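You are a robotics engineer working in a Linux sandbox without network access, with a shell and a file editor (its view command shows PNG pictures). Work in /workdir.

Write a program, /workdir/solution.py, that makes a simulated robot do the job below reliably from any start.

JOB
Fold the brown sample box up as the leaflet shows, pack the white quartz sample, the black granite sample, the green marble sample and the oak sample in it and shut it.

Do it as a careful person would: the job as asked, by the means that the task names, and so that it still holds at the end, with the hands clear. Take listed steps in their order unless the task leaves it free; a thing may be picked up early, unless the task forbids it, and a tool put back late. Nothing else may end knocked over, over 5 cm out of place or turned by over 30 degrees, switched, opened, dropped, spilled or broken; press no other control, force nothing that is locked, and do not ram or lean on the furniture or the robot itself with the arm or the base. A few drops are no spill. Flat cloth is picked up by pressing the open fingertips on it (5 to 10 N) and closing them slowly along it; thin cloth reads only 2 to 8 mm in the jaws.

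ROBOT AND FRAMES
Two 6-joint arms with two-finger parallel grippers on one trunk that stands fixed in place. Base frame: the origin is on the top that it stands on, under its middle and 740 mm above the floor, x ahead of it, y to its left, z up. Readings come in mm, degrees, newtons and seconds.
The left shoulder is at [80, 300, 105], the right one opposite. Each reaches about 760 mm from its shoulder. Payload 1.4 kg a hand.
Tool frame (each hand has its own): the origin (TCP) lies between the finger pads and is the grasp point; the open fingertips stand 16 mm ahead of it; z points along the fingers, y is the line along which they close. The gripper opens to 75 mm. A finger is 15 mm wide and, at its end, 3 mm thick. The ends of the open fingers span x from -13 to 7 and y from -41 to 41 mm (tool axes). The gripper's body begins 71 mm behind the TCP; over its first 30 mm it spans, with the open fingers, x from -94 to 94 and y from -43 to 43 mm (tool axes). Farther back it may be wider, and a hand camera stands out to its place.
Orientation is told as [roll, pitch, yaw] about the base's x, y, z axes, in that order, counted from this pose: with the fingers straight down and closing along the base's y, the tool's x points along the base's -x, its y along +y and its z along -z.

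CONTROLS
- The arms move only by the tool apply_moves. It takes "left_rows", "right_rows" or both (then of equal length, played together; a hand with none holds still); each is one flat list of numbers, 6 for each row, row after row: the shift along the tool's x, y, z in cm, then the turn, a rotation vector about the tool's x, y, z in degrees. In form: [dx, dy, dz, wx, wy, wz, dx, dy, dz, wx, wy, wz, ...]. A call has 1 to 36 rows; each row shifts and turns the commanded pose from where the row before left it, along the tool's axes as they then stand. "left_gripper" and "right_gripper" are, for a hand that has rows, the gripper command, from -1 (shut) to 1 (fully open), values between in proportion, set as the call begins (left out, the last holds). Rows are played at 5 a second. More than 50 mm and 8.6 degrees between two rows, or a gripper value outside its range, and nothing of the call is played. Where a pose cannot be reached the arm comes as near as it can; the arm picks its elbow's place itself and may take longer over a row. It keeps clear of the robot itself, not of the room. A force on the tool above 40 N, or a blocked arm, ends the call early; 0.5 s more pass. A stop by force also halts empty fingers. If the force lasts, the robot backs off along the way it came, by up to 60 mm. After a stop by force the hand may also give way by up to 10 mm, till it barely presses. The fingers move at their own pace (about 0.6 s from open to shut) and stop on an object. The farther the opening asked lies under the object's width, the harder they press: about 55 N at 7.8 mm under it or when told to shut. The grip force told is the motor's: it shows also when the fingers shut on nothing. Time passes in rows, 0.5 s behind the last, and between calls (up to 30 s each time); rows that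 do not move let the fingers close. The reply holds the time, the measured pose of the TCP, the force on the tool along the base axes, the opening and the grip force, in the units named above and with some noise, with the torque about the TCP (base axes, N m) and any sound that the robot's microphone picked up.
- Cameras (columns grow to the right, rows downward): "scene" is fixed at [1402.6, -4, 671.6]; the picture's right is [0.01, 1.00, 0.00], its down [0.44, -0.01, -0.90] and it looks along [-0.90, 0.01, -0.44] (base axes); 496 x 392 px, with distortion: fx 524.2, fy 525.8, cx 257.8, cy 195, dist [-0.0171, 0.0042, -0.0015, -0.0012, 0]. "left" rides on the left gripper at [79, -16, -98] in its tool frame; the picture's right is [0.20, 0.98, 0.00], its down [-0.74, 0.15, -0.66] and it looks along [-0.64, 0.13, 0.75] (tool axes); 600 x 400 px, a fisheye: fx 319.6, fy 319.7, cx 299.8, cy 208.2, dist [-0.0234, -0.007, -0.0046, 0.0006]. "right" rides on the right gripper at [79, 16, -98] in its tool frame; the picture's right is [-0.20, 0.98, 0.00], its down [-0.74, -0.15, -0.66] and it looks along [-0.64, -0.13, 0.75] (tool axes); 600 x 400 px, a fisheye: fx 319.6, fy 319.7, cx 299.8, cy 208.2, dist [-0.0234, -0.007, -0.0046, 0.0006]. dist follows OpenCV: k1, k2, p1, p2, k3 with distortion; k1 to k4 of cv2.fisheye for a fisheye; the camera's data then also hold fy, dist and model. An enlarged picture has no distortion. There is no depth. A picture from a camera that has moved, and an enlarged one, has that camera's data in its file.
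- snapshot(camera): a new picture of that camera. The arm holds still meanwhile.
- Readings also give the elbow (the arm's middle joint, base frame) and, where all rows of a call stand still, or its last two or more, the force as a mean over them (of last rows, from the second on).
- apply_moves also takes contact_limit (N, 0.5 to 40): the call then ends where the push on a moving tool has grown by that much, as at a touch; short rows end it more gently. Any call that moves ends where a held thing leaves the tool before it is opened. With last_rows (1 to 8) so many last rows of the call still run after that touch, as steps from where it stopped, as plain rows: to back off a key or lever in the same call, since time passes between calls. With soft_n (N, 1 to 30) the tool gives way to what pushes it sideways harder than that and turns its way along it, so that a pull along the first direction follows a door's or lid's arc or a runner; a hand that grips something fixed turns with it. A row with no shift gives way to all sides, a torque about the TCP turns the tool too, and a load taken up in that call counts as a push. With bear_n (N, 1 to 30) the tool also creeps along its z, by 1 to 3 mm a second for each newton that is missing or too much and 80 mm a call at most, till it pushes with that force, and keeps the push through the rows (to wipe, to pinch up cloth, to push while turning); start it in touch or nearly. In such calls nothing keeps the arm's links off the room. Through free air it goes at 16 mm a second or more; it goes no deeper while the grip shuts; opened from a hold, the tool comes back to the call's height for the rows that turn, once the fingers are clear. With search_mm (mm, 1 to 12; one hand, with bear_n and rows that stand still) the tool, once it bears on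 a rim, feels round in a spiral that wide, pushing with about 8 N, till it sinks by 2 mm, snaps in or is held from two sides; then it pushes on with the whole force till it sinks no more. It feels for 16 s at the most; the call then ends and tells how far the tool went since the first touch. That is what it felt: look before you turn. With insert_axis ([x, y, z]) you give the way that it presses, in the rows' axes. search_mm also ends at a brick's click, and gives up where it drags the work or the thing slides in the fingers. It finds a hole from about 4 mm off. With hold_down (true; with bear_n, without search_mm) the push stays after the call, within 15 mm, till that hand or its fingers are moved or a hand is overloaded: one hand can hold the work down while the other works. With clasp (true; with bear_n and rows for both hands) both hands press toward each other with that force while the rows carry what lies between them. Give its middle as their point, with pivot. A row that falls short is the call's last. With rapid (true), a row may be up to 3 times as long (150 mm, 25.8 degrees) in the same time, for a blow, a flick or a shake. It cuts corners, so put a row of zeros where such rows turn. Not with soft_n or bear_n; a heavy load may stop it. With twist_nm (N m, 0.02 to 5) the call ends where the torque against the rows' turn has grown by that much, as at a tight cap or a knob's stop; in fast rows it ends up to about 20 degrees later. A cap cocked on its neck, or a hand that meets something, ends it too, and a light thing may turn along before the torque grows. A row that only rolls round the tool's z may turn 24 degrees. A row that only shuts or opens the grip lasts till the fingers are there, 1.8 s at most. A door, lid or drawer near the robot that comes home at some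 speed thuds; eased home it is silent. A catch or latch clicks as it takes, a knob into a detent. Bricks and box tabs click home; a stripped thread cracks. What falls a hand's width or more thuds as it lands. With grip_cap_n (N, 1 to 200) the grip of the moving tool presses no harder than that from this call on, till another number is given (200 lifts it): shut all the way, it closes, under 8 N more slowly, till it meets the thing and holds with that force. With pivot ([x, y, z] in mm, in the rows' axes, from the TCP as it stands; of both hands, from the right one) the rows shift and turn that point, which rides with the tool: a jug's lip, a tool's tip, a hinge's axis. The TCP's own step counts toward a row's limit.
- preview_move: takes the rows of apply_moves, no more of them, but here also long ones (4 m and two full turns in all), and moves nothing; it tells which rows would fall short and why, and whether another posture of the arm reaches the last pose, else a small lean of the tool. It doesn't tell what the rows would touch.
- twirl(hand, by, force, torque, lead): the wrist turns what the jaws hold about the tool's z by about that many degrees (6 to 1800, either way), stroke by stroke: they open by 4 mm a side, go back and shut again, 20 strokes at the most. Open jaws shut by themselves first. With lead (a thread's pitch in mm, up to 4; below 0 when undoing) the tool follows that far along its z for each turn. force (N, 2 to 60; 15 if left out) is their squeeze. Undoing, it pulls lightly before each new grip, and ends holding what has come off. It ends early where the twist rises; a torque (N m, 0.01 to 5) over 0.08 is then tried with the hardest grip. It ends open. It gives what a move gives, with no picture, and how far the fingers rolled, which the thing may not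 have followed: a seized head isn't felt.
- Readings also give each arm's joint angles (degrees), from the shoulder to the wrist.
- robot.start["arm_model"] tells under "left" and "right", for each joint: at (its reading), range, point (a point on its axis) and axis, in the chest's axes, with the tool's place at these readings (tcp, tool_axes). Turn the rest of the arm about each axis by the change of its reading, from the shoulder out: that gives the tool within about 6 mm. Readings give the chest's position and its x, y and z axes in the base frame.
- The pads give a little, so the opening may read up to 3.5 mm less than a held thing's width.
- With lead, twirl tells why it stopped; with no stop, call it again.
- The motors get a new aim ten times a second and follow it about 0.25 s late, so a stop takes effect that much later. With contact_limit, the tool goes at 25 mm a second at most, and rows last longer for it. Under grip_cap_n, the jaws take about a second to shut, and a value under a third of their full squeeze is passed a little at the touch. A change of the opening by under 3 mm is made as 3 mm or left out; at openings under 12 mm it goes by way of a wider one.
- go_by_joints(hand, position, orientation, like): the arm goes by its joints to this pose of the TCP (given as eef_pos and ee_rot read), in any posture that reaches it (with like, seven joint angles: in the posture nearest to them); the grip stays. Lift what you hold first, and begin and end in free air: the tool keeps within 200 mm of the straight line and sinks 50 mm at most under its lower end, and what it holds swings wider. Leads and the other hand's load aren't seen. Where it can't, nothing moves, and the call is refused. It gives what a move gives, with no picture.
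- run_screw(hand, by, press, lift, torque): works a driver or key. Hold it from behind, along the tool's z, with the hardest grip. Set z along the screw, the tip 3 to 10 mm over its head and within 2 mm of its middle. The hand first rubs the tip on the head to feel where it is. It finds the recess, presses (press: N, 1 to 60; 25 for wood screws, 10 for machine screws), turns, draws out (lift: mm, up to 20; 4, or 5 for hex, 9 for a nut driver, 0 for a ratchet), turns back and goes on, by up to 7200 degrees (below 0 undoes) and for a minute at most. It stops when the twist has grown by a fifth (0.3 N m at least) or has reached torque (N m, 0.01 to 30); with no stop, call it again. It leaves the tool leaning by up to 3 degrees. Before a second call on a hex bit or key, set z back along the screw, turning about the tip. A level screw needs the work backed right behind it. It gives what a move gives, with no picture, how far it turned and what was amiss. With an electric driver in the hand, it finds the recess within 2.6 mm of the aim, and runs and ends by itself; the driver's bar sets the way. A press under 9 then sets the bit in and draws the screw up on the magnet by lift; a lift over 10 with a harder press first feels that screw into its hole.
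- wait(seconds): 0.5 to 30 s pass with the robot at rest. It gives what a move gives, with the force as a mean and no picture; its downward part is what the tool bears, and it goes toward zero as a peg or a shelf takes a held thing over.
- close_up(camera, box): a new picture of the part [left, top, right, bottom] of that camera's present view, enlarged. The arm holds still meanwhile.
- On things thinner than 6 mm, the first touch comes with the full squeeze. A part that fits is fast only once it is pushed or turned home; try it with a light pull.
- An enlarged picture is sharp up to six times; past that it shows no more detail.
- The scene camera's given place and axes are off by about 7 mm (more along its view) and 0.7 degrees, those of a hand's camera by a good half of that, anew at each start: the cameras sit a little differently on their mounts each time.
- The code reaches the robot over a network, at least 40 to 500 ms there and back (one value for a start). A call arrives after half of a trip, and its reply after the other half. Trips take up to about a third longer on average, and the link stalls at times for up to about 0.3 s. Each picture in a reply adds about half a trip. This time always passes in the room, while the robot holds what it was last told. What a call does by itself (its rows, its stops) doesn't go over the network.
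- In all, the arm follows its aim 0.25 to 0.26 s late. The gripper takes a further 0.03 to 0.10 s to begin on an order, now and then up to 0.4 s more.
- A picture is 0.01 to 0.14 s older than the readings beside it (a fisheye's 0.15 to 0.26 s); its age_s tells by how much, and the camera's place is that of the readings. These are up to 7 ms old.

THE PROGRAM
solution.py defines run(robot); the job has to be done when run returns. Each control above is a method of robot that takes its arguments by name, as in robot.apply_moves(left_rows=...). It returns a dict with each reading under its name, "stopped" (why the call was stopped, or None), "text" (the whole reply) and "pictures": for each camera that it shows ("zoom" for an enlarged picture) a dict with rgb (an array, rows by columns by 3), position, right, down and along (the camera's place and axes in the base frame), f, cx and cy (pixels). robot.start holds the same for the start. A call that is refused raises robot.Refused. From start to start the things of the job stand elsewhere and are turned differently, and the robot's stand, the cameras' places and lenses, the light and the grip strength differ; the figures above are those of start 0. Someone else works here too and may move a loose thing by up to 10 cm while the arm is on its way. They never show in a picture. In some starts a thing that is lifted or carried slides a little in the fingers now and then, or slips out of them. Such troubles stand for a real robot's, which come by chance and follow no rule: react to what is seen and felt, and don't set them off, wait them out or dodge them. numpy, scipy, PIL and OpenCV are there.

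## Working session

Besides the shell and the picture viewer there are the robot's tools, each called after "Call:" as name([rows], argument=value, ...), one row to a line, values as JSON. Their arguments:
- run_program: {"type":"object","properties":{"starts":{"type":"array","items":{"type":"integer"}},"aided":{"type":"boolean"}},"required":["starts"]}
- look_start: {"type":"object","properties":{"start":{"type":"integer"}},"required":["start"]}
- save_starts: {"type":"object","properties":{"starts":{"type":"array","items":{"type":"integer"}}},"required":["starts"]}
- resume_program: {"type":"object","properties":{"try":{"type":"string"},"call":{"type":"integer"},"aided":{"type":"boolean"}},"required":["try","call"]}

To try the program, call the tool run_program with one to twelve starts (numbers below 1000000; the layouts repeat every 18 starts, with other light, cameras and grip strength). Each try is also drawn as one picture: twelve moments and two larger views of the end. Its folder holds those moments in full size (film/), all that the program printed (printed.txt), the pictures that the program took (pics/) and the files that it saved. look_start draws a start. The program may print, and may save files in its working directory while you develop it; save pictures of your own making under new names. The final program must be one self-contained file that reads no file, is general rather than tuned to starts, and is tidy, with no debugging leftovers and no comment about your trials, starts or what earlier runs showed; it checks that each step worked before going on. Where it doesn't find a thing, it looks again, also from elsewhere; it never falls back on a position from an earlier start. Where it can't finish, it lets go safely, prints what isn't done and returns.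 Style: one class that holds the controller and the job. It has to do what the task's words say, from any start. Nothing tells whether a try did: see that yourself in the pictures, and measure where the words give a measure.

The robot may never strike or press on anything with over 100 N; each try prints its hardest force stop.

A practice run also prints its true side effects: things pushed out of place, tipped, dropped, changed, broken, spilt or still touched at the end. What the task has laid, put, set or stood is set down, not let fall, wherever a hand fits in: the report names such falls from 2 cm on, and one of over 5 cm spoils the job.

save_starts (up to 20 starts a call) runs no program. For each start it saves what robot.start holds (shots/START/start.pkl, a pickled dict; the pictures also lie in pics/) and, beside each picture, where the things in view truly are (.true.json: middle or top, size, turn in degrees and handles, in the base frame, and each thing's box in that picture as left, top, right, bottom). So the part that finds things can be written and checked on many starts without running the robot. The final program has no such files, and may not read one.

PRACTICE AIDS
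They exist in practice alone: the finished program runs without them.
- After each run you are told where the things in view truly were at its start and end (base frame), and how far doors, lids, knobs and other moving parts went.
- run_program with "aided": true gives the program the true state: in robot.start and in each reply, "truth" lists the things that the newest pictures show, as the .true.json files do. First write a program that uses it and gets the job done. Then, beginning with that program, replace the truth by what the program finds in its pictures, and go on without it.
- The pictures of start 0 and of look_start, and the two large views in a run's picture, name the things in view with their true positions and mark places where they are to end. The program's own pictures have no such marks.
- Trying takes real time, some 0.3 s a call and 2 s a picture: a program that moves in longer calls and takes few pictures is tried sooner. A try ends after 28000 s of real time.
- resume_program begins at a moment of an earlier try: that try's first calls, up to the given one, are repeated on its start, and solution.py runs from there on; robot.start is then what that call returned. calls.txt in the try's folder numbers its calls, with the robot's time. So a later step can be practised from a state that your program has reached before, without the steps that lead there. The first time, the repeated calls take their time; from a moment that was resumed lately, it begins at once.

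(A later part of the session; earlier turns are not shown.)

```bash
cd /workdir && cat src/d_motion.py src/e_see.py
```

```text
class BoxPacker:
    """The controller and the job. A step that fails raises RuntimeError."""

    def __init__(self, robot):
        self.robot = robot
        self.reading = robot.start
        self.offset = {camera: np.zeros(6) for camera in ERRORS}
        self.mount = {hand: ZERO for hand in HANDS}
        self.place, self.angles = np.array([-999., 0, 0]), dict.fromkeys(CREASES, 0.)
        self.doubts = np.diag(FIRST_DOUBTS ** 2)
        self.locked, self.samples, self.packed, self.carrying = False, {}, [], None
        self.lenses, self.tray = {}, np.zeros(CELLS.shape[:2], bool)
        self.to_thing = self.to_tall = self.to_void = np.full(CELLS.shape[:2], 999.)
        self.known_rooms = {}
        self.worker, self.holding, self.level, self.rehearsal = None, None, 0., None
        self.sent = {hand: self.read(hand) for hand in HANDS}
        self.aim = {hand: Aim(*self.sent[hand], 75.) for hand in HANDS}
        self.heard, self.squeeze, self.tries = '', FULL_GRIP, Counter()

    # -------------------------------------------------------------------------------- moving

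    def call(self, control, **arguments):
        reply = getattr(self.robot, control)(**arguments)
        if 'left_eef_pos' in reply:
            self.reading = reply
        self.heard += ''.join(line for line in reply['text'].split('\n') if line.startswith('heard'))
        return reply

    def read(self, hand):
        """The fingertips' pose as the motors tell it."""
        axes = Rotation.from_euler('xyz', self.reading[f'{hand}_ee_rot'], degrees=True).as_matrix() @ DOWN
        return np.array(self.reading[f'{hand}_eef_pos'], float) + axes @ TIP, axes

    def joints(self, hand):
        return inverse(hand, *self.read(hand)) + self.offset[hand]

    def pose(self, hand):
        return forward(hand, self.joints(hand))

    def jaws(self, hand):
        return self.reading[f'{hand}_opening']

    def felt(self, hand):
        """The force that the fingertips exert, from how far the soft joints trail their command."""
        joints = inverse(hand, *self.read(hand))
        torque = STIFFNESS * np.radians(inverse(hand, *self.sent[hand]) - joints)
        weight = np.array([1, 1, 1, 4, 4, 4.])
        return np.linalg.lstsq(levers(hand, joints)[0] * weight[:, None], torque * weight, rcond=None)[0]

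    def resync(self, hand):
        """In free air: gives the arm a known command, from which the rows count on."""
        tip, axes = self.read(hand)
        tip = tip + 10 * UP
        with suppress(self.robot.Refused):
            self.call('go_by_joints', hand=hand, position=(tip - axes @ TIP).tolist(),
                      orientation=Rotation.from_matrix(axes @ DOWN).as_euler('xyz', degrees=True).tolist())
            self.sent[hand] = tip, axes
        self.aim[hand] = Aim(*self.pose(hand), self.aim[hand].jaws)

    def move(self, ways, mm=30., still=0):
        """Takes the hands through their lists of aims together, by at most `mm` a row."""
        steps = {hand: [] for hand in ways}
        for index in range(max(map(len, ways.values()))):
            legs = {hand: (self.aim[hand], way[min(index, len(way) - 1)]) for hand, way in ways.items()}
            turns = {hand: turn_of(a.axes.T @ b.axes) for hand, (a, b) in legs.items()}
            count = int(np.ceil(max(max(length(b.tip - a.tip) / mm, length(turns[hand]) / 8, length(b.push - a.push) / 3.5, .5)
                                    for hand, (a, b) in legs.items())))
            for hand, (a, b) in legs.items():
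                steps[hand] += [Aim(a.tip + t * (b.tip - a.tip), a.axes @ turn_by(t * turns[hand]), b.jaws,
                                    a.push + t * (b.push - a.push), a.twist + t * (b.twist - a.twist))
                                for t in np.arange(1, count + 1) / count]
                self.aim[hand] = b
        poses = {}
        for hand, aims in steps.items():
            aims = stacked(aims + aims[-1:] * still)
            joints = joints_for(hand, aims)
            if spare(joints).min() < -8:
                self.aim.update({hand: Aim(*self.pose(hand), self.jaws(hand)) for hand in ways})
                raise RuntimeError(f'the {hand} hand does not reach')
            asked = bent(hand, joints, aims.push, aims.twist) - self.offset[hand]
            poses[hand] = list(zip(*forward(hand, np.clip(asked, LOW + 1, HIGH - 1))))
        self.play(poses)

    def play(self, poses):
        """Sends poses as rows. The jaws get the opening of the hands' last aims."""
        index, count = 0, len(next(iter(poses.values())))
        while index < count:
            rows, reached = {hand: [] for hand in poses}, []
            while index < count and len(reached) < 36:
                shifts, turns = {}, {}
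                for hand in poses:
                    (tip, axes), (next_tip, next_axes) = self.sent[hand], poses[hand][index]
                    shifts[hand] = (next_tip - next_axes @ TIP - tip + axes @ TIP) @ axes
                    turns[hand] = turn_of(axes.T @ next_axes)
                parts = 1 + int(max(max(length(shifts[hand]) / 49, length(turns[hand]) / 8.5) for hand in poses))
                for hand in poses:
                    tip, axes = self.sent[hand]
                    rows[hand] += [*(shifts[hand] / parts / 10), *(turns[hand] / parts)]
                    next_axes = axes @ turn_by(turns[hand] / parts)
                    self.sent[hand] = tip + axes @ shifts[hand] / parts + (next_axes - axes) @ TIP, next_axes
                reached.append(index)
                index += parts == 1
            reply = self.call('apply_moves', grip_cap_n=self.squeeze,
                              **{f'{hand}_rows': np.round(rows[hand], 4).tolist() for hand in poses},
                              **{f'{hand}_gripper': float(np.clip(self.aim[hand].jaws / 37.5 - 1, -1, 1)) for hand in poses})
            trouble = reply['stopped'] or 'short by' in reply['text'] and 'a move fell short'
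            if trouble:
                self.sent = {hand: self.read(hand) for hand in HANDS}
                if 'left the tool' not in trouble or self.carrying:
                    self.aim = {hand: Aim(*self.pose(hand), self.aim[hand].jaws) for hand in HANDS}
                    raise RuntimeError(trouble)
                index = reached[int(re.search(r'row (\d+)|$', trouble).group(1) or len(reached)) - 1]

    # -------------------------------------------------------------------------------- seeing

    def state(self):
        return np.r_[(*self.offset.values(), self.place, [self.angles[name] for name in CREASES], np.zeros(6))]

    def camera(self, shot, state=None):
        """The true place and axes of the camera that took a picture."""
        state = self.state() if state is None else state
        errors, jolt = state[ERRORS[shot.camera]], state[JOLT]
        if shot.camera == 'scene':
            return shot.eye + errors[:3], turn_by(errors[3:]) @ shot.axes
        tip, axes = forward(shot.camera, shot.joints + errors)
        axes = turn_by(jolt[3:]) @ axes
        return tip + jolt[:3] + axes @ (shot.eye + self.mount[shot.camera]), axes @ shot.axes

    def spots(self, shot, points, state=None):
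        eye, axes = self.camera(shot, state)
        return pixels(shot.picture, (points - eye) @ axes)

    def shot_of(self, camera, picture):
        tip, axes = self.read(camera) if camera in HANDS else (ZERO, np.eye(3))
        edges = edge_maps(picture['rgb'])
        shot = Shot(camera, picture, inverse(camera, tip, axes) if camera in HANDS else None, (picture['position'] - tip) @ axes,
                    axes.T @ np.stack([picture[key] for key in ('right', 'down', 'along')], 1),
                    edges, softened(edges, 2, 41).astype(np.float16), np.zeros(edges.shape[2:], np.uint8))
        shot.clear[4:-4, 4:-4] = 1
        if camera in HANDS:
            cv2.circle(shot.clear, (round(picture['cx']), round(picture['cy'])), 400, 0, 160)
            shot.clear[335:] = 0
            for side in (1, -1):
                corners = (FINGER + self.jaws(camera) / 2 * EY) * [1, side, 1]
                cv2.fillConvexPoly(shot.clear, cv2.convexHull(pixels(picture, (corners - shot.eye) @ shot.axes).astype(np.int32)), 0)
        eye, axes = self.camera(shot)
        parts = [(height * UP, POLE_FOOT_RADIUS if height < POLE_FOOT_HEIGHT else POLE_RADIUS + height / 30) for height in range(10, 700, 20)]
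        for hand in HANDS:
            parts += list(zip(balls(hand, self.joints(hand), self.jaws(hand)), RADII))[:FIRST_FOREARM if hand == camera else None]
        for middle, radius in parts:
            ray = (middle - eye) @ axes
            if ray[2] > .3 * length(ray):
                cv2.circle(shot.clear, pixels(picture, ray).astype(int).tolist(), int(picture['f'] * (radius + 5) / length(ray)), 0, -1)
        return shot

    def snap(self, camera, points=None):
        """A new picture. That of the scene camera is enlarged on these points, or on the box."""
        if camera in HANDS:
            return self.shot_of(camera, self.call('snapshot', camera=camera)['pictures'][camera])
        spots = self.spots(self.lenses[camera], self.in_room(Aim(card_points(self.angles)[1], np.eye(3))).tip if points is None else points)
        size = self.lenses[camera].clear.shape[::-1]
        box = np.r_[(spots.min(0) - 12).clip(0, np.subtract(size, 40)), (spots.max(0) + 12).clip(40, size)]
        return self.shot_of(camera, self.call('close_up', camera=camera, box=box.tolist())['pictures']['zoom'])

    def sighting(self, shot, state):
        """The card's lines as a picture should show them, and how much each point counts."""
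        axes, origin = frame_of(state[PLACE])
        lines, seen = box_lines(dict(zip(CREASES, state[ANGLES])), (self.camera(shot, state)[0] - origin) @ axes)
        spots, ahead = self.spots(shot, np.stack([lines.points, lines.points + lines.ways]) @ axes.T + origin, state)
        return Lines(spots, ahead - spots, lines.dark), seen * shot.clear[cells_of(shot.clear, spots)] * length(ahead - spots).clip(max=1)

    def slopes(self, shot, state):
        """How the pixels of the card's lines move with each tracked number: [point, 2, number]."""
        def spots(state):
            axes, origin = frame_of(state[PLACE])
            return self.spots(shot, box_lines(dict(zip(CREASES, state[ANGLES])), None)[0].points @ axes.T + origin, state)

        return np.stack([spots(state + .01 * unit) for unit in np.eye(len(state))], -1) / .01 - spots(state)[..., None] / .01

    def snapped(self, shot, state, slopes, reaches):
        """Draws the card's lines onto the edges nearby. Gives the state, how well it matches and what the picture tells."""
        start, prior = self.state(), np.linalg.inv(self.doubts)
        for reach in reaches:
            lines, weights = self.sighting(shot, state)
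            used, offs = weights > 0, np.arange(-reach, reach + .1, .5)
            normals = (lines.ways[:, ::-1] * [-1, 1] / (length(lines.ways)[:, None] + 1e-9))[used]
            probes = lines.points[used, None] + normals[:, None] * offs[:, None]
            layers = (lines.dark * len(DIRECTIONS) + direction_across(lines.ways))[used, None] + 0 * offs
            found = ndimage.map_coordinates(shot.edges.reshape(-1, *shot.clear.shape), [layers, probes[..., 1], probes[..., 0]], float, 1)
            found *= shot.clear[cells_of(shot.clear, probes)] / 255
            best = (found * np.exp(-(offs / reach) ** 2 / 2.9)).argmax(1)
            strength = found[np.arange(len(best)), best] * (abs(offs[best]) < reach) * weights[used]
            rows, step = dot(np.swapaxes(slopes[used], 1, 2), normals[:, None]), 0 * state
            for _ in range(4):
                trust = strength / (1 + ((offs[best] - rows @ step) / max(1, reach / 4)) ** 2) ** 1.5 / 4
                told = rows.T * trust @ rows
                step = np.linalg.solve(told + prior, rows.T @ (trust * offs[best]) + prior @ (start - state))
            state = state + step
        matched = strength @ np.exp(-(offs[best] - rows @ step) ** 2 / 2)
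        return Fit(matched - (state - start) @ prior @ (state - start) / 2, matched / (weights.sum() + 10), weights.sum(), state, told + prior)

    def aligned(self, shot):
        """The best fit of the box to a picture, sought among all states that the present doubts allow."""
        state = self.state()
        slopes, (lines, weights) = self.slopes(shot, state), self.sighting(shot, state)
        used = weights > 0
        guesses = np.random.default_rng(0).multivariate_normal(0 * state, 1.2 * self.doubts, 4000, method='cholesky')
        cells = cells_of(shot.clear, lines.points[used] + np.moveaxis(slopes[used] @ guesses.T, -1, 0))
        scores = shot.soft[(1 * lines.dark[used], direction_across(lines.ways[used]), *cells)] * shot.clear[cells] @ weights[used]
        starts = [state, *(state + guesses[np.argsort(-scores)[:6]])]
        state = max((self.snapped(shot, start, slopes, (9, 6, 4)) for start in starts), key=lambda fit: fit.score).state
        return self.snapped(shot, state, self.slopes(shot, state), (4, 3, 3))

    def take_in(self, fit):
        self.offset = {camera: fit.state[part] for camera, part in ERRORS.items()}
        self.place, self.angles = fit.state[PLACE], dict(zip(CREASES, fit.state[ANGLES]))
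        self.doubts[:-6, :-6] = np.linalg.inv(fit.certainty)[:-6, :-6]

    def outline_scores(self, shot, lines, middle, count, cell, yaws):
        """How well level lines match a picture [yaw, x, y], with their frame at each cell of a square around `middle`."""
        rim = int(length(lines.points[:, :2]).max() / cell) + 1
        grid = square_grid(middle, count + rim, cell)
        edges = np.array([[cv2.dilate(part, np.ones((3, 3))) for part in kind] for kind in shot.edges])
        scores, heights = np.zeros((len(yaws), 2 * count + 1, 2 * count + 1), np.float32), np.round(lines.points[:, 2] / 8)
        for height in np.unique(heights):
            level = Lines(*(field[heights == height] for field in lines))
            spots, along_x, along_y = self.spots(shot, grid + level.points[:, 2].mean() * UP + np.array([ZERO, EX, EY])[:, None, None])
            ways = np.array([c * (along_x - spots) + s * (along_y - spots) for c, s in zip(*cos_sin(DIRECTIONS))])
            cells = cells_of(shot.clear, spots)
            maps = softened(edges[(slice(None), direction_across(ways), *cells)], 1, int(105 / cell)) * shot.clear[cells] * length(ways).clip(max=1).astype(np.float32)
            for score, yaw in zip(scores, yaws):
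                corners = np.round(level.points @ turn_by(yaw * UP).T / cell).astype(int) + rim
                directions = np.round((azimuth_of(level.ways) + yaw) / 15).astype(int) % len(DIRECTIONS)
                for (x, y, _), direction, dark in zip(corners, directions, level.dark):
                    score += maps[int(dark), direction, x:x + 2 * count + 1, y:y + 2 * count + 1]
        return scores

    def blocks_in(self, shot, middle, reach):
        """The blocks of a sample's size that a picture shows near a point, the clearest first."""
        yaws, count, tones = np.arange(0, 90, 3.), int(reach / 2), tints(shot.picture)
        grid, scores = square_grid(middle, count, 2), self.outline_scores(shot, sample_lines(), middle, count, 2, yaws)
        cells = cells_of(shot.clear, self.spots(shot, CELLS[self.tray]))
        tray, colours = tones[(slice(None), *cells)][:, shot.clear[cells] > 0], sample_colours(*tones)
        if tray.shape[1] > 30:
            colours &= length(np.moveaxis(tones, 0, -1) - np.median(tray, 1)) > .25
        cells = cells_of(shot.clear, self.spots(shot, square_grid(middle, count + 9, 2) + (TRAY_FLOOR + SAMPLE_HEIGHT) * UP))
        *shares, shown = ndimage.uniform_filter(1. * np.array([*colours * shot.clear, shot.clear])[(slice(None), *cells)], (1, 19, 19))[:, 9:-9, 9:-9]
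        shares = shares / shown.clip(.5)
        merits = scores.max(0) * shares.sum(0).clip(0, .7) ** .5
        return [Block(merits[cell], np.array([*grid[cell][:2], yaws[scores[(slice(None), *cell)].argmax()]]), shares[(slice(None), *cell)])
                for cell in peaks_of(merits, grid, 6, lambda a, b: length(a - b) / SAMPLE) if merits[cell] > 3.5]

    def map_table(self, shots):
        """Maps what stands on the table and where it ends. What no picture shows is kept off as a low thing."""
        views = []
        for camera in ERRORS:
            own = [(shot, tints(shot.picture), cells_of(shot.clear, self.spots(shot, CELLS))) for shot in shots if shot.camera == camera]
            bright, yellow, red = np.hstack([tones[(slice(None), *cells)][:, shot.clear[cells] > 0] for shot, tones, cells in own])
            lit = np.percentile(bright + yellow, 90)
            pale = .45 * np.median(yellow[woody(bright + yellow - lit, yellow, red)])
            for shot, (bright, yellow, red), cells in own:
                labels = ndimage.label(woody(bright + yellow - lit, yellow, red) & (yellow > pale) & (shot.clear > 0))[0]
                wood = (np.bincount(labels.ravel()) > labels.size / 30)[labels] & (labels > 0)
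                far = np.where(shot.clear[cells], length(CELLS - self.camera(shot)[0]) if camera in HANDS else 740, 999)
                views.append([far] + [field[cells] for field in (bright + yellow - lit, yellow, red, wood)]
                             + [wood[cells_of(wood, self.spots(shot, CELLS + 100 * UP))]])
        far, warmth, yellow, red, wood, clear_above = np.swapaxes(views, 0, 1)
        shown, patch = far < 750, np.ones((3, 3))
        other = ndimage.binary_dilation(ndimage.binary_opening(shown & (wood == 0), patch[None]), patch[None])
        table = ndimage.binary_opening((shown & ~other).any(0), patch)
        table |= (length(CELLS[..., None, :2] - MOUNTS[:, :2]) < MOUNTS[:, 2] + 25).any(-1)
        under_box = gap_to_box(self.in_box(Aim(CELLS, np.eye(3))).tip[..., None, :], 0, self.angles) < 15
        blue = np.take_along_axis(shown & (yellow < .12) & (warmth < -.45), far.argmin(0)[None], 0)[0]
        self.tray = largest_patch(ndimage.binary_opening(blue & largest_patch(table), patch[:2, :2]))
        beside_tray = distances_to(self.tray) < 30
        dark = shown.any(0) & ~(shown & ((warmth > -.42) | (red > .45))).any(0)
        void = ndimage.binary_dilation(ndimage.binary_opening(dark & ~beside_tray, patch, 3), patch, 2) & ~table & ~self.tray
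        tall = ndimage.binary_closing(ndimage.binary_opening(shown.any(0) & ~table & ~void & ~beside_tray, patch, 2), patch, 3)
        labels, count = ndimage.label(tall)
        on_table, seen_over = (ndimage.mean(cells, labels, range(count + 1))[labels] for cells in (largest_patch(table), clear_above.any(0)))
        tall &= (on_table > .2) & ~under_box
        self.to_void, self.to_tall = distances_to(void), distances_to(tall & (seen_over < .85))
        self.to_thing = distances_to(ndimage.binary_opening(~table & ~void & ~under_box, patch) | self.tray | tall)

    # -------------------------------------------------------------------------------- looking

    def doubt(self, part, by):
        index = np.arange(len(self.doubts))[part]
        self.doubts[index, index] += np.square(by)

    def worth(self, shot, creases):
        """How much a picture tells of the box's place, and of the angles of these creases."""
        state, bent_state = self.state(), self.state()
        bent_state[ANGLES] += 4 * np.isin(CREASES, creases)
        lines, weights = self.sighting(shot, state)
        (x, y), (along_x, along_y) = (self.sighting(shot, bent_state)[0].points - lines.points).T, lines.ways.T
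        return np.sqrt(weights.sum()) + 2 * np.sqrt(weights @ abs(x * along_y - y * along_x).clip(max=3))

    def view(self, target, creases=None, hands=HANDS, shunned=()):
        """Takes a picture of a point (of the box, if creases are given), from elsewhere than the shunned ones."""
        options = []
        for hand in hands:
            aims = viewpoints(hand, target, (215, 265) if creases is not None else (250, 300, 350))
            joints = joints_for(hand, aims)
            middles = balls(hand, joints, 75.)
            rooms = np.min([3 * spare(joints), self.gap_to_all(middles),
                            gap_between_arms(middles, bulk(OTHER[hand], REST[OTHER[hand]])[1]), np.full(len(joints), 30)], 0)
            for index in np.flatnonzero(rooms > ENOUGH):
                shot = self.lenses[hand]._replace(joints=joints[index] - self.offset[hand])
                eye = self.camera(shot)[0]
                merit = (eye - target)[2] / 8 if creases is None else self.worth(shot, creases)
                merit += min([length(eye - self.camera(old)[0]) for old in shunned] + [160]) / 8 + rooms[index] / 3
                options.append((merit - length(joints[index] - self.joints(hand)) / 50, hand, picked(aims, index)))
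        if not options:
            raise RuntimeError('no camera gets a view')
        _, hand, aim = max(options, key=lambda option: option[0])
        self.go_to({hand: aim})
        return self.snap(hand)

    def view_box(self, creases=(), **options):
        wanted = np.isin(list(PANELS), creases)[OWNERS]
        points = box_lines(self.angles, None)[0].points
        target = .7 * points[wanted].mean(0) + .3 * points.mean(0) if wanted.any() else points.mean(0) / 2
        return self.view(self.in_room(Aim(target, np.eye(3))).tip, creases, **options)

    def follow(self, shots):
        """Corrects what is tracked by the pictures that match it, and gives their fits."""
        fits = []
        for shot in shots:
            self.doubt(ERRORS[shot.camera], .1 * (shot.camera in HANDS))
            fits.append(self.aligned(shot))
            if fits[-1].match > MATCH:
                self.take_in(fits[-1])
        return fits

    def locate_box(self, shots, middle, reach):
        """The likeliest places of the box around a point."""
        yaws, count = np.arange(-180, 180, 3.), int(reach / 5)
        lines, seen = box_lines(self.angles, 999 * UP)
        lines, scores = Lines(*(field[seen & (abs(lines.ways[:, 2]) < .15)] for field in lines)), 0
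        for shot in shots:
            bright, yellow, red = tints(shot.picture)
            wood = cv2.morphologyEx(np.uint8(woody(bright + yellow - 5.7, yellow, red)), cv2.MORPH_CLOSE, np.ones((9, 9)))
            found = self.outline_scores(shot._replace(clear=shot.clear * cv2.erode(wood, np.ones((9, 9)))), lines, middle, count, 5, yaws)
            scores = scores + ndimage.maximum_filter(found, (3, 9, 9), mode='wrap').clip(0) ** 2 + found / 10
        places = square_grid(middle, count, 5) + yaws[:, None, None, None] * UP
        return [places[index] for index in peaks_of(scores, places, 4, lambda a, b: apart(a, b) / 60)]

    def settle_on(self, guesses, shots):
        """Takes the guess at the box's place that fits the pictures best, and tells whether it fits them well."""
        offset, angles, doubts, outcomes = self.offset, self.angles, self.doubts, []
        for guess in guesses:
            self.offset, self.place, self.angles, self.doubts = offset, guess, angles, doubts.copy()
            self.doubt(PLACE, FIRST_DOUBTS[PLACE])
            fits = [fit for fit in self.follow(shots) if fit.match > MATCH]
            outcomes.append((sum(fit.score for fit in fits), len(fits), self.offset, self.place, self.angles, self.doubts))
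        _, count, self.offset, self.place, self.angles, self.doubts = max(outcomes, key=lambda outcome: outcome[0])
        if count <= len(shots) / 2:
            self.offset, self.angles, self.doubts = offset, angles, doubts
        return count > len(shots) / 2

    def survey(self):
        """Pictures of the table all round, from the hands held high and from the scene camera."""
        shots = []
        for swings in ((0, 0), (-45, 15), (-85, 25), (25, -85), (15, -45)):
            self.go_to({hand: drawn_in(hand, swing) for hand, swing in zip(HANDS, swings)})
            shots += [self.snap(hand) for hand, swing in zip(HANDS, swings) if swing <= 0]
        self.go_to({})
        return shots + [self.snap('scene', np.array([(0, 300, 0), (0, -480, 0), (300, -480, 0), (560, -100, 0), (560, 200, 0)]))]

    def find_box(self, shots):
        """Finds the box from these pictures and from nearer ones, which it adds to them."""
        for turn in range(3):
            guesses, views = self.locate_box(shots[-12:], (250, 0), 400), []
            self.place = guesses[turn]
            for hand in ('left', 'left', 'right', 'right'):
                with suppress(RuntimeError):
                    views.append(self.view_box(hands=[hand], shunned=views))
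            shots += views
            for hand in HANDS:
                error = mount_error([shot for shot in shots if shot.camera == hand], self.robot.start[f'{hand}_opening'])
                self.mount[hand] = self.mount[hand] if error is None else error
            if self.settle_on(guesses, views + [self.snap('scene')]):
                return
        raise RuntimeError('the box is not to be seen')

    def measure(self, creases, shots):
        """Finds the angles of these creases, each by trying them all. Tells whether the pictures leave no doubt."""
        jolts, sure = [fit.state[JOLT] for fit in self.follow(shots)], True
        for name in creases:
            angles, scores = np.arange(-9, 140, 3.), []
            for self.angles[name] in angles:
                scores.append(0.)
                for shot, jolt in zip(shots, jolts):
                    lines, weights = self.sighting(shot, np.r_[self.state()[:-6], jolt])
                    scores[-1] += shot.soft[(1 * lines.dark, direction_across(lines.ways), *cells_of(shot.clear, lines.points))] @ weights
            self.angles[name] = angles[np.argmax(scores)]
            sure &= max(scores) > np.max(scores, where=abs(angles - self.angles[name]) > 15, initial=-99) + 2
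            self.doubt(ANGLES.start + CREASES.index(name), 3)
        return sure

    def track(self, shots):
        """Follows the box in these pictures. Where they do not show it as they should, it is sought around its place."""
        known = self.offset, self.place, self.angles, self.doubts.copy()
        if any(fit.shown > 40 and fit.match < GOOD_MATCH[shot.camera] for shot, fit in zip(shots, self.follow(shots))):
            guesses = [known[1], self.place]
            self.offset, self.place, self.angles, self.doubts = known
            wide = self.snap('scene', self.place * [1, 1, 0] + 380 * toward(np.arange(0, 360, 45)))
            self.settle_on(guesses + self.locate_box(shots + [wide], self.place, 130), shots + [wide])

    def inspect(self, creases):
        """Measures where the box is and how these creases stand."""
        self.doubt(PLACE, (3, 3, 2))
        self.doubt([ANGLES.start + CREASES.index(name) for name in creases], 6)
        self.angles, shots = dict(self.angles), []
        for turn in range(3):
            shots.append(self.view_box(creases, shunned=shots[1:]))
            if not turn:
                shots.insert(0, self.snap('scene'))
                self.track(shots)
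            if self.measure(creases, shots):
                break

    def find_samples(self, names, middle):
        """Finds these samples near a point, looking from more and more sides till each has shown its own colour."""
        taken = [place for name, place in self.sample_places().items() if name not in names]
        blocks, shots, middle = [], [], middle * [1, 1, 0]
        for turn in range(7):
            target = middle + 20 * UP + (turn > 3) * 110 * toward(120 * turn)
            with suppress(RuntimeError):
                shots.append(self.view(target, shunned=shots))
                blocks += [block for block in self.blocks_in(shots[-1], target, 170)
                           if all(length((block.place - place)[:2]) > 25 for place in taken)]
            found = merged(blocks)
            if turn and len(found) >= len(names):
                merits = np.array([block.merit * block.shares.clip(0, .5) for block in found]).T[[list(SLOTS).index(name) for name in names]]
                rows, columns = optimize.linear_sum_assignment(np.log(merits + .1), True)
                if merits[rows, columns].min() > 3:
                    self.samples.update({name: found[column].place for name, column in zip(names, columns)})
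                    return shots
        raise RuntimeError('a sample is not to be seen')

    def sample_places(self):
        return {**self.samples, **{name: self.in_room(Aim(np.array([*SLOTS[name], 0]), np.eye(3))).tip for name in self.packed}}

    def tray_middle(self):
        if not self.tray.any():
            raise RuntimeError('the tray is not to be seen')
        return CELLS[self.tray].mean(0)
```

```bash
cd /workdir && cat src/g_fold.py
```

```text
    # -------------------------------------------------------------------------------- working on the box

    def work(self, *aims, mm=30., still=0):
        """Takes the working hand through aims in the box's frame, while the other one holds the box."""
        if self.rehearsal is not None:
            self.rehearsal += aims
            return
        ways = {self.worker: [self.in_room(aim._replace(tip=aim.tip + self.level * UP)) for aim in aims]}
        if self.holding:
            ways[OTHER[self.worker]] = [bearing(self.holding, aim.push) for aim in ways[self.worker]]
        self.move(ways, mm, still)

    def pause(self, seconds):
        if self.rehearsal is None:
            self.call('wait', seconds=seconds)

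    def height_reached(self):
        return 0. if self.rehearsal is not None else self.pose(self.worker)[0][2] - self.level

    def meets_push(self):
        push = self.aim[self.worker].push if self.rehearsal is None else None
        return push is None or self.felt(self.worker) @ push > .4 * push @ push

    def land(self, aim):
        """Sets the working hand down on the table. Its heights then count from where it has felt the table."""
        self.work(raised(aim, 20), raised(aim, 8), raised(aim, 2), raised(aim, -5))
        self.level = self.height_reached()

    def has_sample(self):
        return abs(self.jaws(self.worker) - SAMPLE) < 5

    def hold_lid(self, angle, force):
        if self.rehearsal is None:
            aim = self.in_room(behind_lid(0, 90, angle, push=-force * UP))
            self.holding = aim._replace(axes=self.holding.axes)

    # -------------------------------------------------------------------------------- the manoeuvres
    # They are written in the box's frame. A style is one way to hold the hand for them.

    def riding(self, aim, way):
        """The aims of a hand that rides along with the box through these places."""
        aims = self.in_box(carried(aim, *frame_of(way)))._replace(jaws=np.full(len(way), aim.jaws))
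        return [picked(aims, index) for index in range(len(way))]

    def arrive(self, goal, doubts):
        if self.rehearsal is None:
            self.place = np.array(goal)
            self.doubt(PLACE, doubts)

    def drag(self, way, y, heading, side):
        """Slides the flat blank with the fingertips pressed on it. They slip a little, so they go farther than it is to."""
        touch, shifts = Aim(np.array([0, y, CARD]), tool(heading, 20, heading + side)), (way - way[0]) * [1, 1, 0] @ frame_of(way[0])[0]
        aheads = np.gradient(shifts, axis=0) / (length(np.gradient(shifts, axis=0))[:, None] + .1)
        end = touch._replace(tip=touch.tip + 1.1 * shifts[-1] + 6 * aheads[-1])
        self.work(raised(touch, 75))
        self.work(raised(touch, 20), raised(touch, 6), touch, touch._replace(push=-9 * UP))
        self.work(*[touch._replace(tip=touch.tip + 1.1 * shift, push=3.5 * ahead - 9 * UP) for shift, ahead in zip(shifts, aheads)],
                  end._replace(push=3.5 * aheads[-1] - 9 * UP), mm=8, still=1)
        self.work(end._replace(push=-6 * UP), end, raised(end, 10), raised(end, 75))
        self.arrive(way[-1], 2 * [5 + length(shifts[-1]) / 8] + [3])

    def carry(self, way, wall, along, lean):
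        """Slides the box over the table by one of its walls."""
        opened, aims = on_wall(wall, along, lean, 32), self.riding(on_wall(wall, along, lean), way)
        self.work(raised(opened, 50))
        self.work(opened, mm=15)
        self.work(aims[0], still=3)
        self.work(*aims[1:], mm=18)
        opened = self.riding(opened, way)[-1]
        self.work(opened, still=2)
        self.work(raised(opened, 50))
        self.arrive(way[-1], (6, 6, 3))

    def catch_edge(self, at, edge):
        """Slides the back of the shut fingers over the table and presses it on the card's edge."""
        self.land(at(edge + 12, 0, 0, -7))
        self.work(at(edge + 12, 0, 0, -7, (0, -4)), at(edge + 2, 0, 0, -7, (-4.5, -4)),
                  at(edge, 0, 0, -7, (-7, -4)), at(edge, 0, 0, -7, (-7, -2)))

    def fold_side(self, sign, flip, y):
        """Lifts a side by the fingers' friction on its edge and bends it far beyond square. Where it slips off,
        it stays a little raised, so that a fingertip gets under it."""
        at = across(sign * HALF * EX + y * EY, sign * EX, flip)
        self.work(at(WALL + 12, 65, 0, -7))
        if self.angles[f'{NAME[sign]} side'] < 55:
            for _ in range(4):
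                self.catch_edge(at, WALL)
                self.work(swept(at, 14, -7, 7, 4.3), swept(at, 22, -7, 7, 4.7), swept(at, 34, -5, 6, 5.3), mm=3)
                if self.meets_push():
                    break
                self.work(at(WALL - 4, 28, 0, -7, (-2, 0)), at(WALL + 12, 32, 0, -7), mm=12)
            else:
                raise RuntimeError('the side slips off the finger')
            self.work(swept(at, 46, -3, 4.5, 5.3), swept(at, 60, 0, 3, 5.3), mm=4)
        else:
            self.work(at(WALL + 12, 28, 0))
        self.work(at(16, 34, 0, 0, (-5, 0)), at(-7, 35, 0, 4, (-4, -1)), at(-26, 30, 0, 8, (-4.5, -2)), mm=6)
        self.pause(8)
        self.work(at(-23, 40, 0, 8), at(20, 60, 0, 4), at(30, 80, 0))

    def nudge_side(self, sign, flip):
        at = across(sign * HALF * EX, sign * EX, flip)
        self.work(at(35, 80, 0))
        self.work(at(35, 36, 0), at(6, 36, 0), at(6, 36, 0, 0, (-1, 0)), at(30, 45, 0), at(30, 80, 0), mm=10)

    def fold_ear(self, sign, end):
        """Sweeps an ear round with one finger, pinches it toward its side wall, and sets that wall upright again.
        The finger leans so as to push low down: a push on the ear's top would tip the wall in and jam the ear."""
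        crease, out, on = np.array([sign * HALF, end * EAR_CREASE, 0.]), sign * EX, end * EY

        def at(x, y, high=30., jaws=46., lean=0., push=ZERO):
            return by_finger(crease + out * x + on * (y + 6) + high * UP, tool(90 * end, lean, 90 - 90 * sign), jaws, sign * end, push)

        def round_at(angle):
            (c, s), inward, upward = cos_sin(angle), np.clip(angle / 45 - 1, 0, 1), np.clip(angle / 90 - .5, 0, 1)
            return at(7 + 5 * inward - (46 - 6 * inward) * s, (45 - 9 * inward) * c + 1.5, 20 + 10 * upward, 46, 18 - 18 * upward,
                      -1.5 * (out * c + on * s) * np.clip(angle / 30, 0, 1))

        first = min(self.angles[f'{NAME[sign]} {END[end]} ear'] - 32, 40)
        self.work(raised(round_at(first), 58))
        self.work(*map(round_at, np.linspace(first, 135, 12)), mm=9)
        self.work(at(-22, -38, jaws=24), mm=10, still=2)
        self.work(at(-5, -40, jaws=8)._replace(jaws=5 if end > 0 else 12), mm=10, still=5)
        self.work(at(-26, -25), at(-26, -25, 62), at(-24, -48, 62), at(-24, -48, 36), at(-44, -48, 36), at(-44, -48, 80), mm=12)

    def crease_top(self, flip):
        """Bends the inner wall up by its edge and back over the front wall, which creases the wall's top."""
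        at, edge = across(-HALF * EY, -EY, flip), -HALF - FRONT_END
        self.work(at(edge + 12, 65, 0, -7))
        self.catch_edge(at, edge)
        for far, high, lean, push in ((98, 14, -7, (-7, 0)), (90, 33, -7, (-7, 0)), (75, 49, -7, (-6.5, -1.5)), (58, 52, -5, (-6, -2.5))):
            self.work(at(far, high, 0, lean, push), mm=4)
        for bend, push in ((95, (-4.5, -3)), (110, (-3.5, -3.5)), (125, (-2.5, -4))):
            far, high = on_strip(12, bend, 35)
            self.work(at(far + 3, high, 0, 0, push), mm=6)
        self.pause(6)
        self.work(at(48, 62, 0), at(88, 70, 0), at(93, 90, 0), mm=12)

    def raise_front(self, flip):
        """Takes the front wall up by the inner wall, which stands on it."""
        at = across(-HALF * EY, -EY, flip)
        first, bend = self.angles['front wall'], self.angles['wall top'] + self.angles['inner wall']

        def held(wall, strip, jaws=0., force=0.):
            (c, s), (far, high) = cos_sin(wall), 26 * np.array(cos_sin(strip))
            return at(WALL * c + far, WALL * s + high + CARD / 2, jaws, 0, (-force * s, force * c), 0)

        self.work(raised(held(first, first + bend, 44), 50))
        self.work(held(first, first + bend, 44), mm=15)
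        self.work(held(first, 90), still=3)
        for angle in np.linspace(first, 90, 7)[1:]:
            self.work(held(angle, 90, 0, 4), mm=8)
        self.pause(5)
        self.work(held(70, 90, 0, 2), held(45, 90), mm=10)
        self.work(held(45, 95, 44), still=2)
        self.work(raised(held(45, 95, 44), 45))

    def lock_front(self, flip):
        """Rolls the inner wall over the ears with one finger, pinches it to the front wall and draws its tabs home."""
        at = across(-HALF * EY + 12 * tool(90 * flip - 90)[:, 0], -EY, flip)
        first, bend = self.angles['front wall'], self.angles['wall top'] + self.angles['inner wall']

        def inner(far, high, jaws=52, push=(0, 0)):
            return at(far, high, jaws, 0, push, -1)

        def astride(high, jaws, down=0):
            return at(-3.3 - max(jaws - 12, 0) / 2, high, jaws, 0, (0, -down), 0)

        if first < 80 or bend < 150:
            far, high = on_strip(first, bend, 33)
            self.work(inner(far + 25, 110))
            self.work(inner(far + 25, high), mm=15)
            self.work(inner(far, high), mm=8)
            for wall, more, push in ((38, 58, (-1, 0)), (55, 62, (-1, 0)), (70, 66, (-1, -.5)), (85, 72, (-1, -1.5)),
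                                     (88, 88, (0, -4)), (88, 104, (0, -5)), (88, 118, (.5, -5))):
                if wall > min(first + 5, 86):
                    self.work(inner(*on_strip(wall, max(more, bend + 5), 37), push=push), mm=6)
            self.work(inner(-36, 30, 46, (0, -7)), mm=5)
            self.work(inner(-30, 26, 38, (0, -7)), mm=5)
        else:
            self.work(astride(85, 38))
        for _ in range(4):
            self.work(astride(22, 24, 4), mm=15, still=1)
            self.work(astride(22, 12, 4), still=2)
            self.work(astride(10, 24, 2), still=2)
            if self.height_reached() < 18:
                break
        else:
            raise RuntimeError('the inner wall does not come down')
        self.work(astride(8, 18), still=2)
        self.work(astride(8, 12), still=2)
        self.heard = ''
        for self.squeeze in (16, 8, 12, 8, 12):
            self.work(astride(20, 16), still=1)
            self.work(astride(20, 0), still=6)
            self.work(astride(10, 0, 14), mm=4)
            self.work(astride(6, 16), still=2)
            if 'click' in self.heard:
                break
        self.squeeze, top = FULL_GRIP, Aim(np.array([0, 5.5 - HALF, WALL + 2]), tool(90 * flip - 90))
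        self.work(astride(8, 26), still=1)
        self.work(astride(80, 26), mm=15)
        self.work(raised(top, 30), still=2)
        self.work(raised(top, 8), top, top._replace(push=-17 * UP), mm=8)
        self.work(raised(top, 5), raised(top, 45))
        if self.rehearsal is None:
            if 'click' not in self.heard:
                raise RuntimeError('the tabs have not clicked home')
            self.locked = True

    def raise_back(self, way, lean):
        """Tips the box back by its front wall. That creases the back wall, which then holds the lid up."""
        grip = partial(on_wall, FRONT, way, lean)
        self.work(raised(grip(36), 50))
        self.work(grip(36), mm=15)
        self.work(grip(), still=3)
        self.work(*[raised(grip(tilt=tilt), -3) for tilt in range(10, 91, 10)], mm=12)
        self.pause(8)
        self.work(*[raised(grip(tilt=tilt), -1) for tilt in range(75, -1, -15)], mm=15)
        self.work(grip(36), still=2)
        self.work(raised(grip(36), 50))

    def roll_wing(self, sign, slant):
        """Takes a wing of the raised lid between the fingers and rolls it up."""
        back, lid = self.angles['back wall'], self.angles['lid']
        high, (c_slant, s_slant) = max(back, 44 - lid), cos_sin(slant)

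        def at(back, angle, jaws=0., twist=0.):
            (origin, along, inward), (c, s) = on_lid(back, lid), cos_sin(angle)
            out = sign * EX * c + inward * s
            return Aim(origin + along * (226 - LID_CREASE) + sign * WING_CREASE * EX + 23 * out,
                       fingers(-along * c_slant - out * s_slant, -out), jaws, ZERO, -sign * twist * along)

        first = np.clip(self.angles[f'{NAME[sign]} lid wing'], 0, 60)
        self.work(drawn_back(at(back, first, 40), 55))
        self.work(at(back, first, 40), mm=15)
        self.work(at(back, first), still=3)
        self.work(at(high, first), *[at(high, angle, twist=.15) for angle in np.linspace(first, 130, 7)[1:]])
        self.pause(3)
        self.work(at(high, 110), at(high, 90), at(back, 76))
        self.work(at(back, 76, 24), still=2)
        self.work(drawn_back(at(back, 76, 24), 55))

    def roll_flap(self, way, slant):
        """Rolls the lid's flap up. It is left short of square: its spring is what keeps the lid shut."""
        back, lid, (c_slant, s_slant) = self.angles['back wall'], self.angles['lid'], cos_sin(slant)

        def at(back, angle, jaws=0., twist=0.):
            (origin, along, inward), (c, s) = on_lid(back, lid), cos_sin(angle)
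            out = along * c + inward * s
            return Aim(origin + along * (FLAP_CREASE - LID_CREASE) + 14 * out - 5 * way * EX,
                       fingers(-out * c_slant - way * EX * s_slant, -way * EX), jaws, ZERO, twist * EX)

        first = np.clip(self.angles['lid flap'], 0, 45)
        self.work(drawn_back(at(back, first, 40), 55))
        self.work(at(back, first, 40), mm=15)
        self.work(at(back, first), still=3)
        self.work(*[at(back + t * (4 - lid - back), first + t * (112 - first), twist=.15) for t in np.linspace(0, 1, 9)[1:]], mm=15)
        self.pause(8)
        self.work(at(9 - lid, 85), at(20 - lid, 65))
        self.work(at(20 - lid, 60, 44), still=2)
        self.work(drawn_back(at(24 - lid, 58, 44), 55))

    def press_wing(self, sign, heading, lean):
        """Presses a wing flat onto the lid, so that it springs back to a little more than square."""
        axes = tool(heading, lean, 90 - 90 * sign)

        def at(far, high, inward=0., down=0.):
            return Aim(np.array([sign * (WING_CREASE + far), 205, high]), axes, 0., np.array([-sign * inward, 0, -down]))

        self.work(at(40, 75))
        self.work(at(40, 22))
        self.work(at(10, 25, 1), at(-5, 27, 4), at(-20, 23, 4, 1), mm=7, still=2)
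        self.work(at(-26, 15, 3, 3), at(-27, 7, 1, 6), mm=5)
        self.pause(2)
        self.work(at(-15, 30), at(10, 75), mm=12)

    def set_down(self, held):
        """Sets the sample down, and lets go of it once it has felt that the sample stands."""
        held = held._replace(jaws=0.)
        self.work(raised(held, 62))
        self.work(raised(held, 22), raised(held, 8), raised(held, 3), raised(held, -1.5), mm=15)
        if self.rehearsal is None:
            if not self.has_sample() or self.height_reached() > held.tip[2] + 16:
                raise RuntimeError('the sample does not stand in its place')
            self.carrying = None
        self.work(held._replace(jaws=54), still=2)
        self.work(raised(held, 70)._replace(jaws=54))

    def put_in(self, slot, heading, lean):
        self.set_down(Aim(np.array([*slot, CARD + GRIP_HEIGHT]), tool(heading, lean, heading + 180)))

    def fold_lid(self, heading):
        """Creases the lid. That takes a push which would slide the box, unless the other hand holds it."""
        way = lid_way(heading, self.angles, 48)
        self.work(way[0])
        self.work(*way[1:8], mm=20)
        self.work(*way[8:], mm=12)
        self.pause(2)
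        self.work(behind_lid(heading, 90, 20), behind_lid(heading, 65, 20, 118), behind_lid(heading, 45, 15, 130, 25),
                  behind_lid(heading, 45, 15, 170, 45), mm=20)

    def shut_lid(self, heading, toward_front, x):
        """Bends the flap in while the other hand, which holds the lid ajar, lowers it."""
        axes = tool(heading, 50, toward_front)

        def at(lid, angle, far, force=0., off=0.):
            (origin, along, inward), (c, s) = on_lid(90, lid), cos_sin(angle)
            out, into = along * c + inward * s, inward * c - along * s
            return Aim(origin + along * (FLAP_CREASE - LID_CREASE) + far * out - (4 + off) * into + x * EX, axes, 0., force * into)

        self.work(at(70, 60, 28, off=25))
        self.work(at(70, 60, 28), at(70, 80, 28, 2), at(70, 106, 28, 3.5), mm=8)
        self.hold_lid(78, 2)
        self.work(at(78, 104, 22, 4), mm=6)
        self.hold_lid(80, 2)
        self.work(at(78, 104, 16, off=30), mm=10)
        self.hold_lid(86, 3)
        self.work(raised(drawn_back(at(78, 104, 16, off=30), 30), 20))

    def press_lid(self, flip):
        """Presses with one finger on the lid and one on the front wall, which leaves the lid flush."""
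        at = across(-HALF * EY, -EY, flip)
        self.work(at(-2, 100, 24))
        self.work(at(-2, 62, 24), at(-2, WALL + 3, 24), at(-2, WALL + 1, 24, 0, (0, -5)), mm=8)
        self.work(at(-2, 60, 24), at(-2, 100, 24))
```

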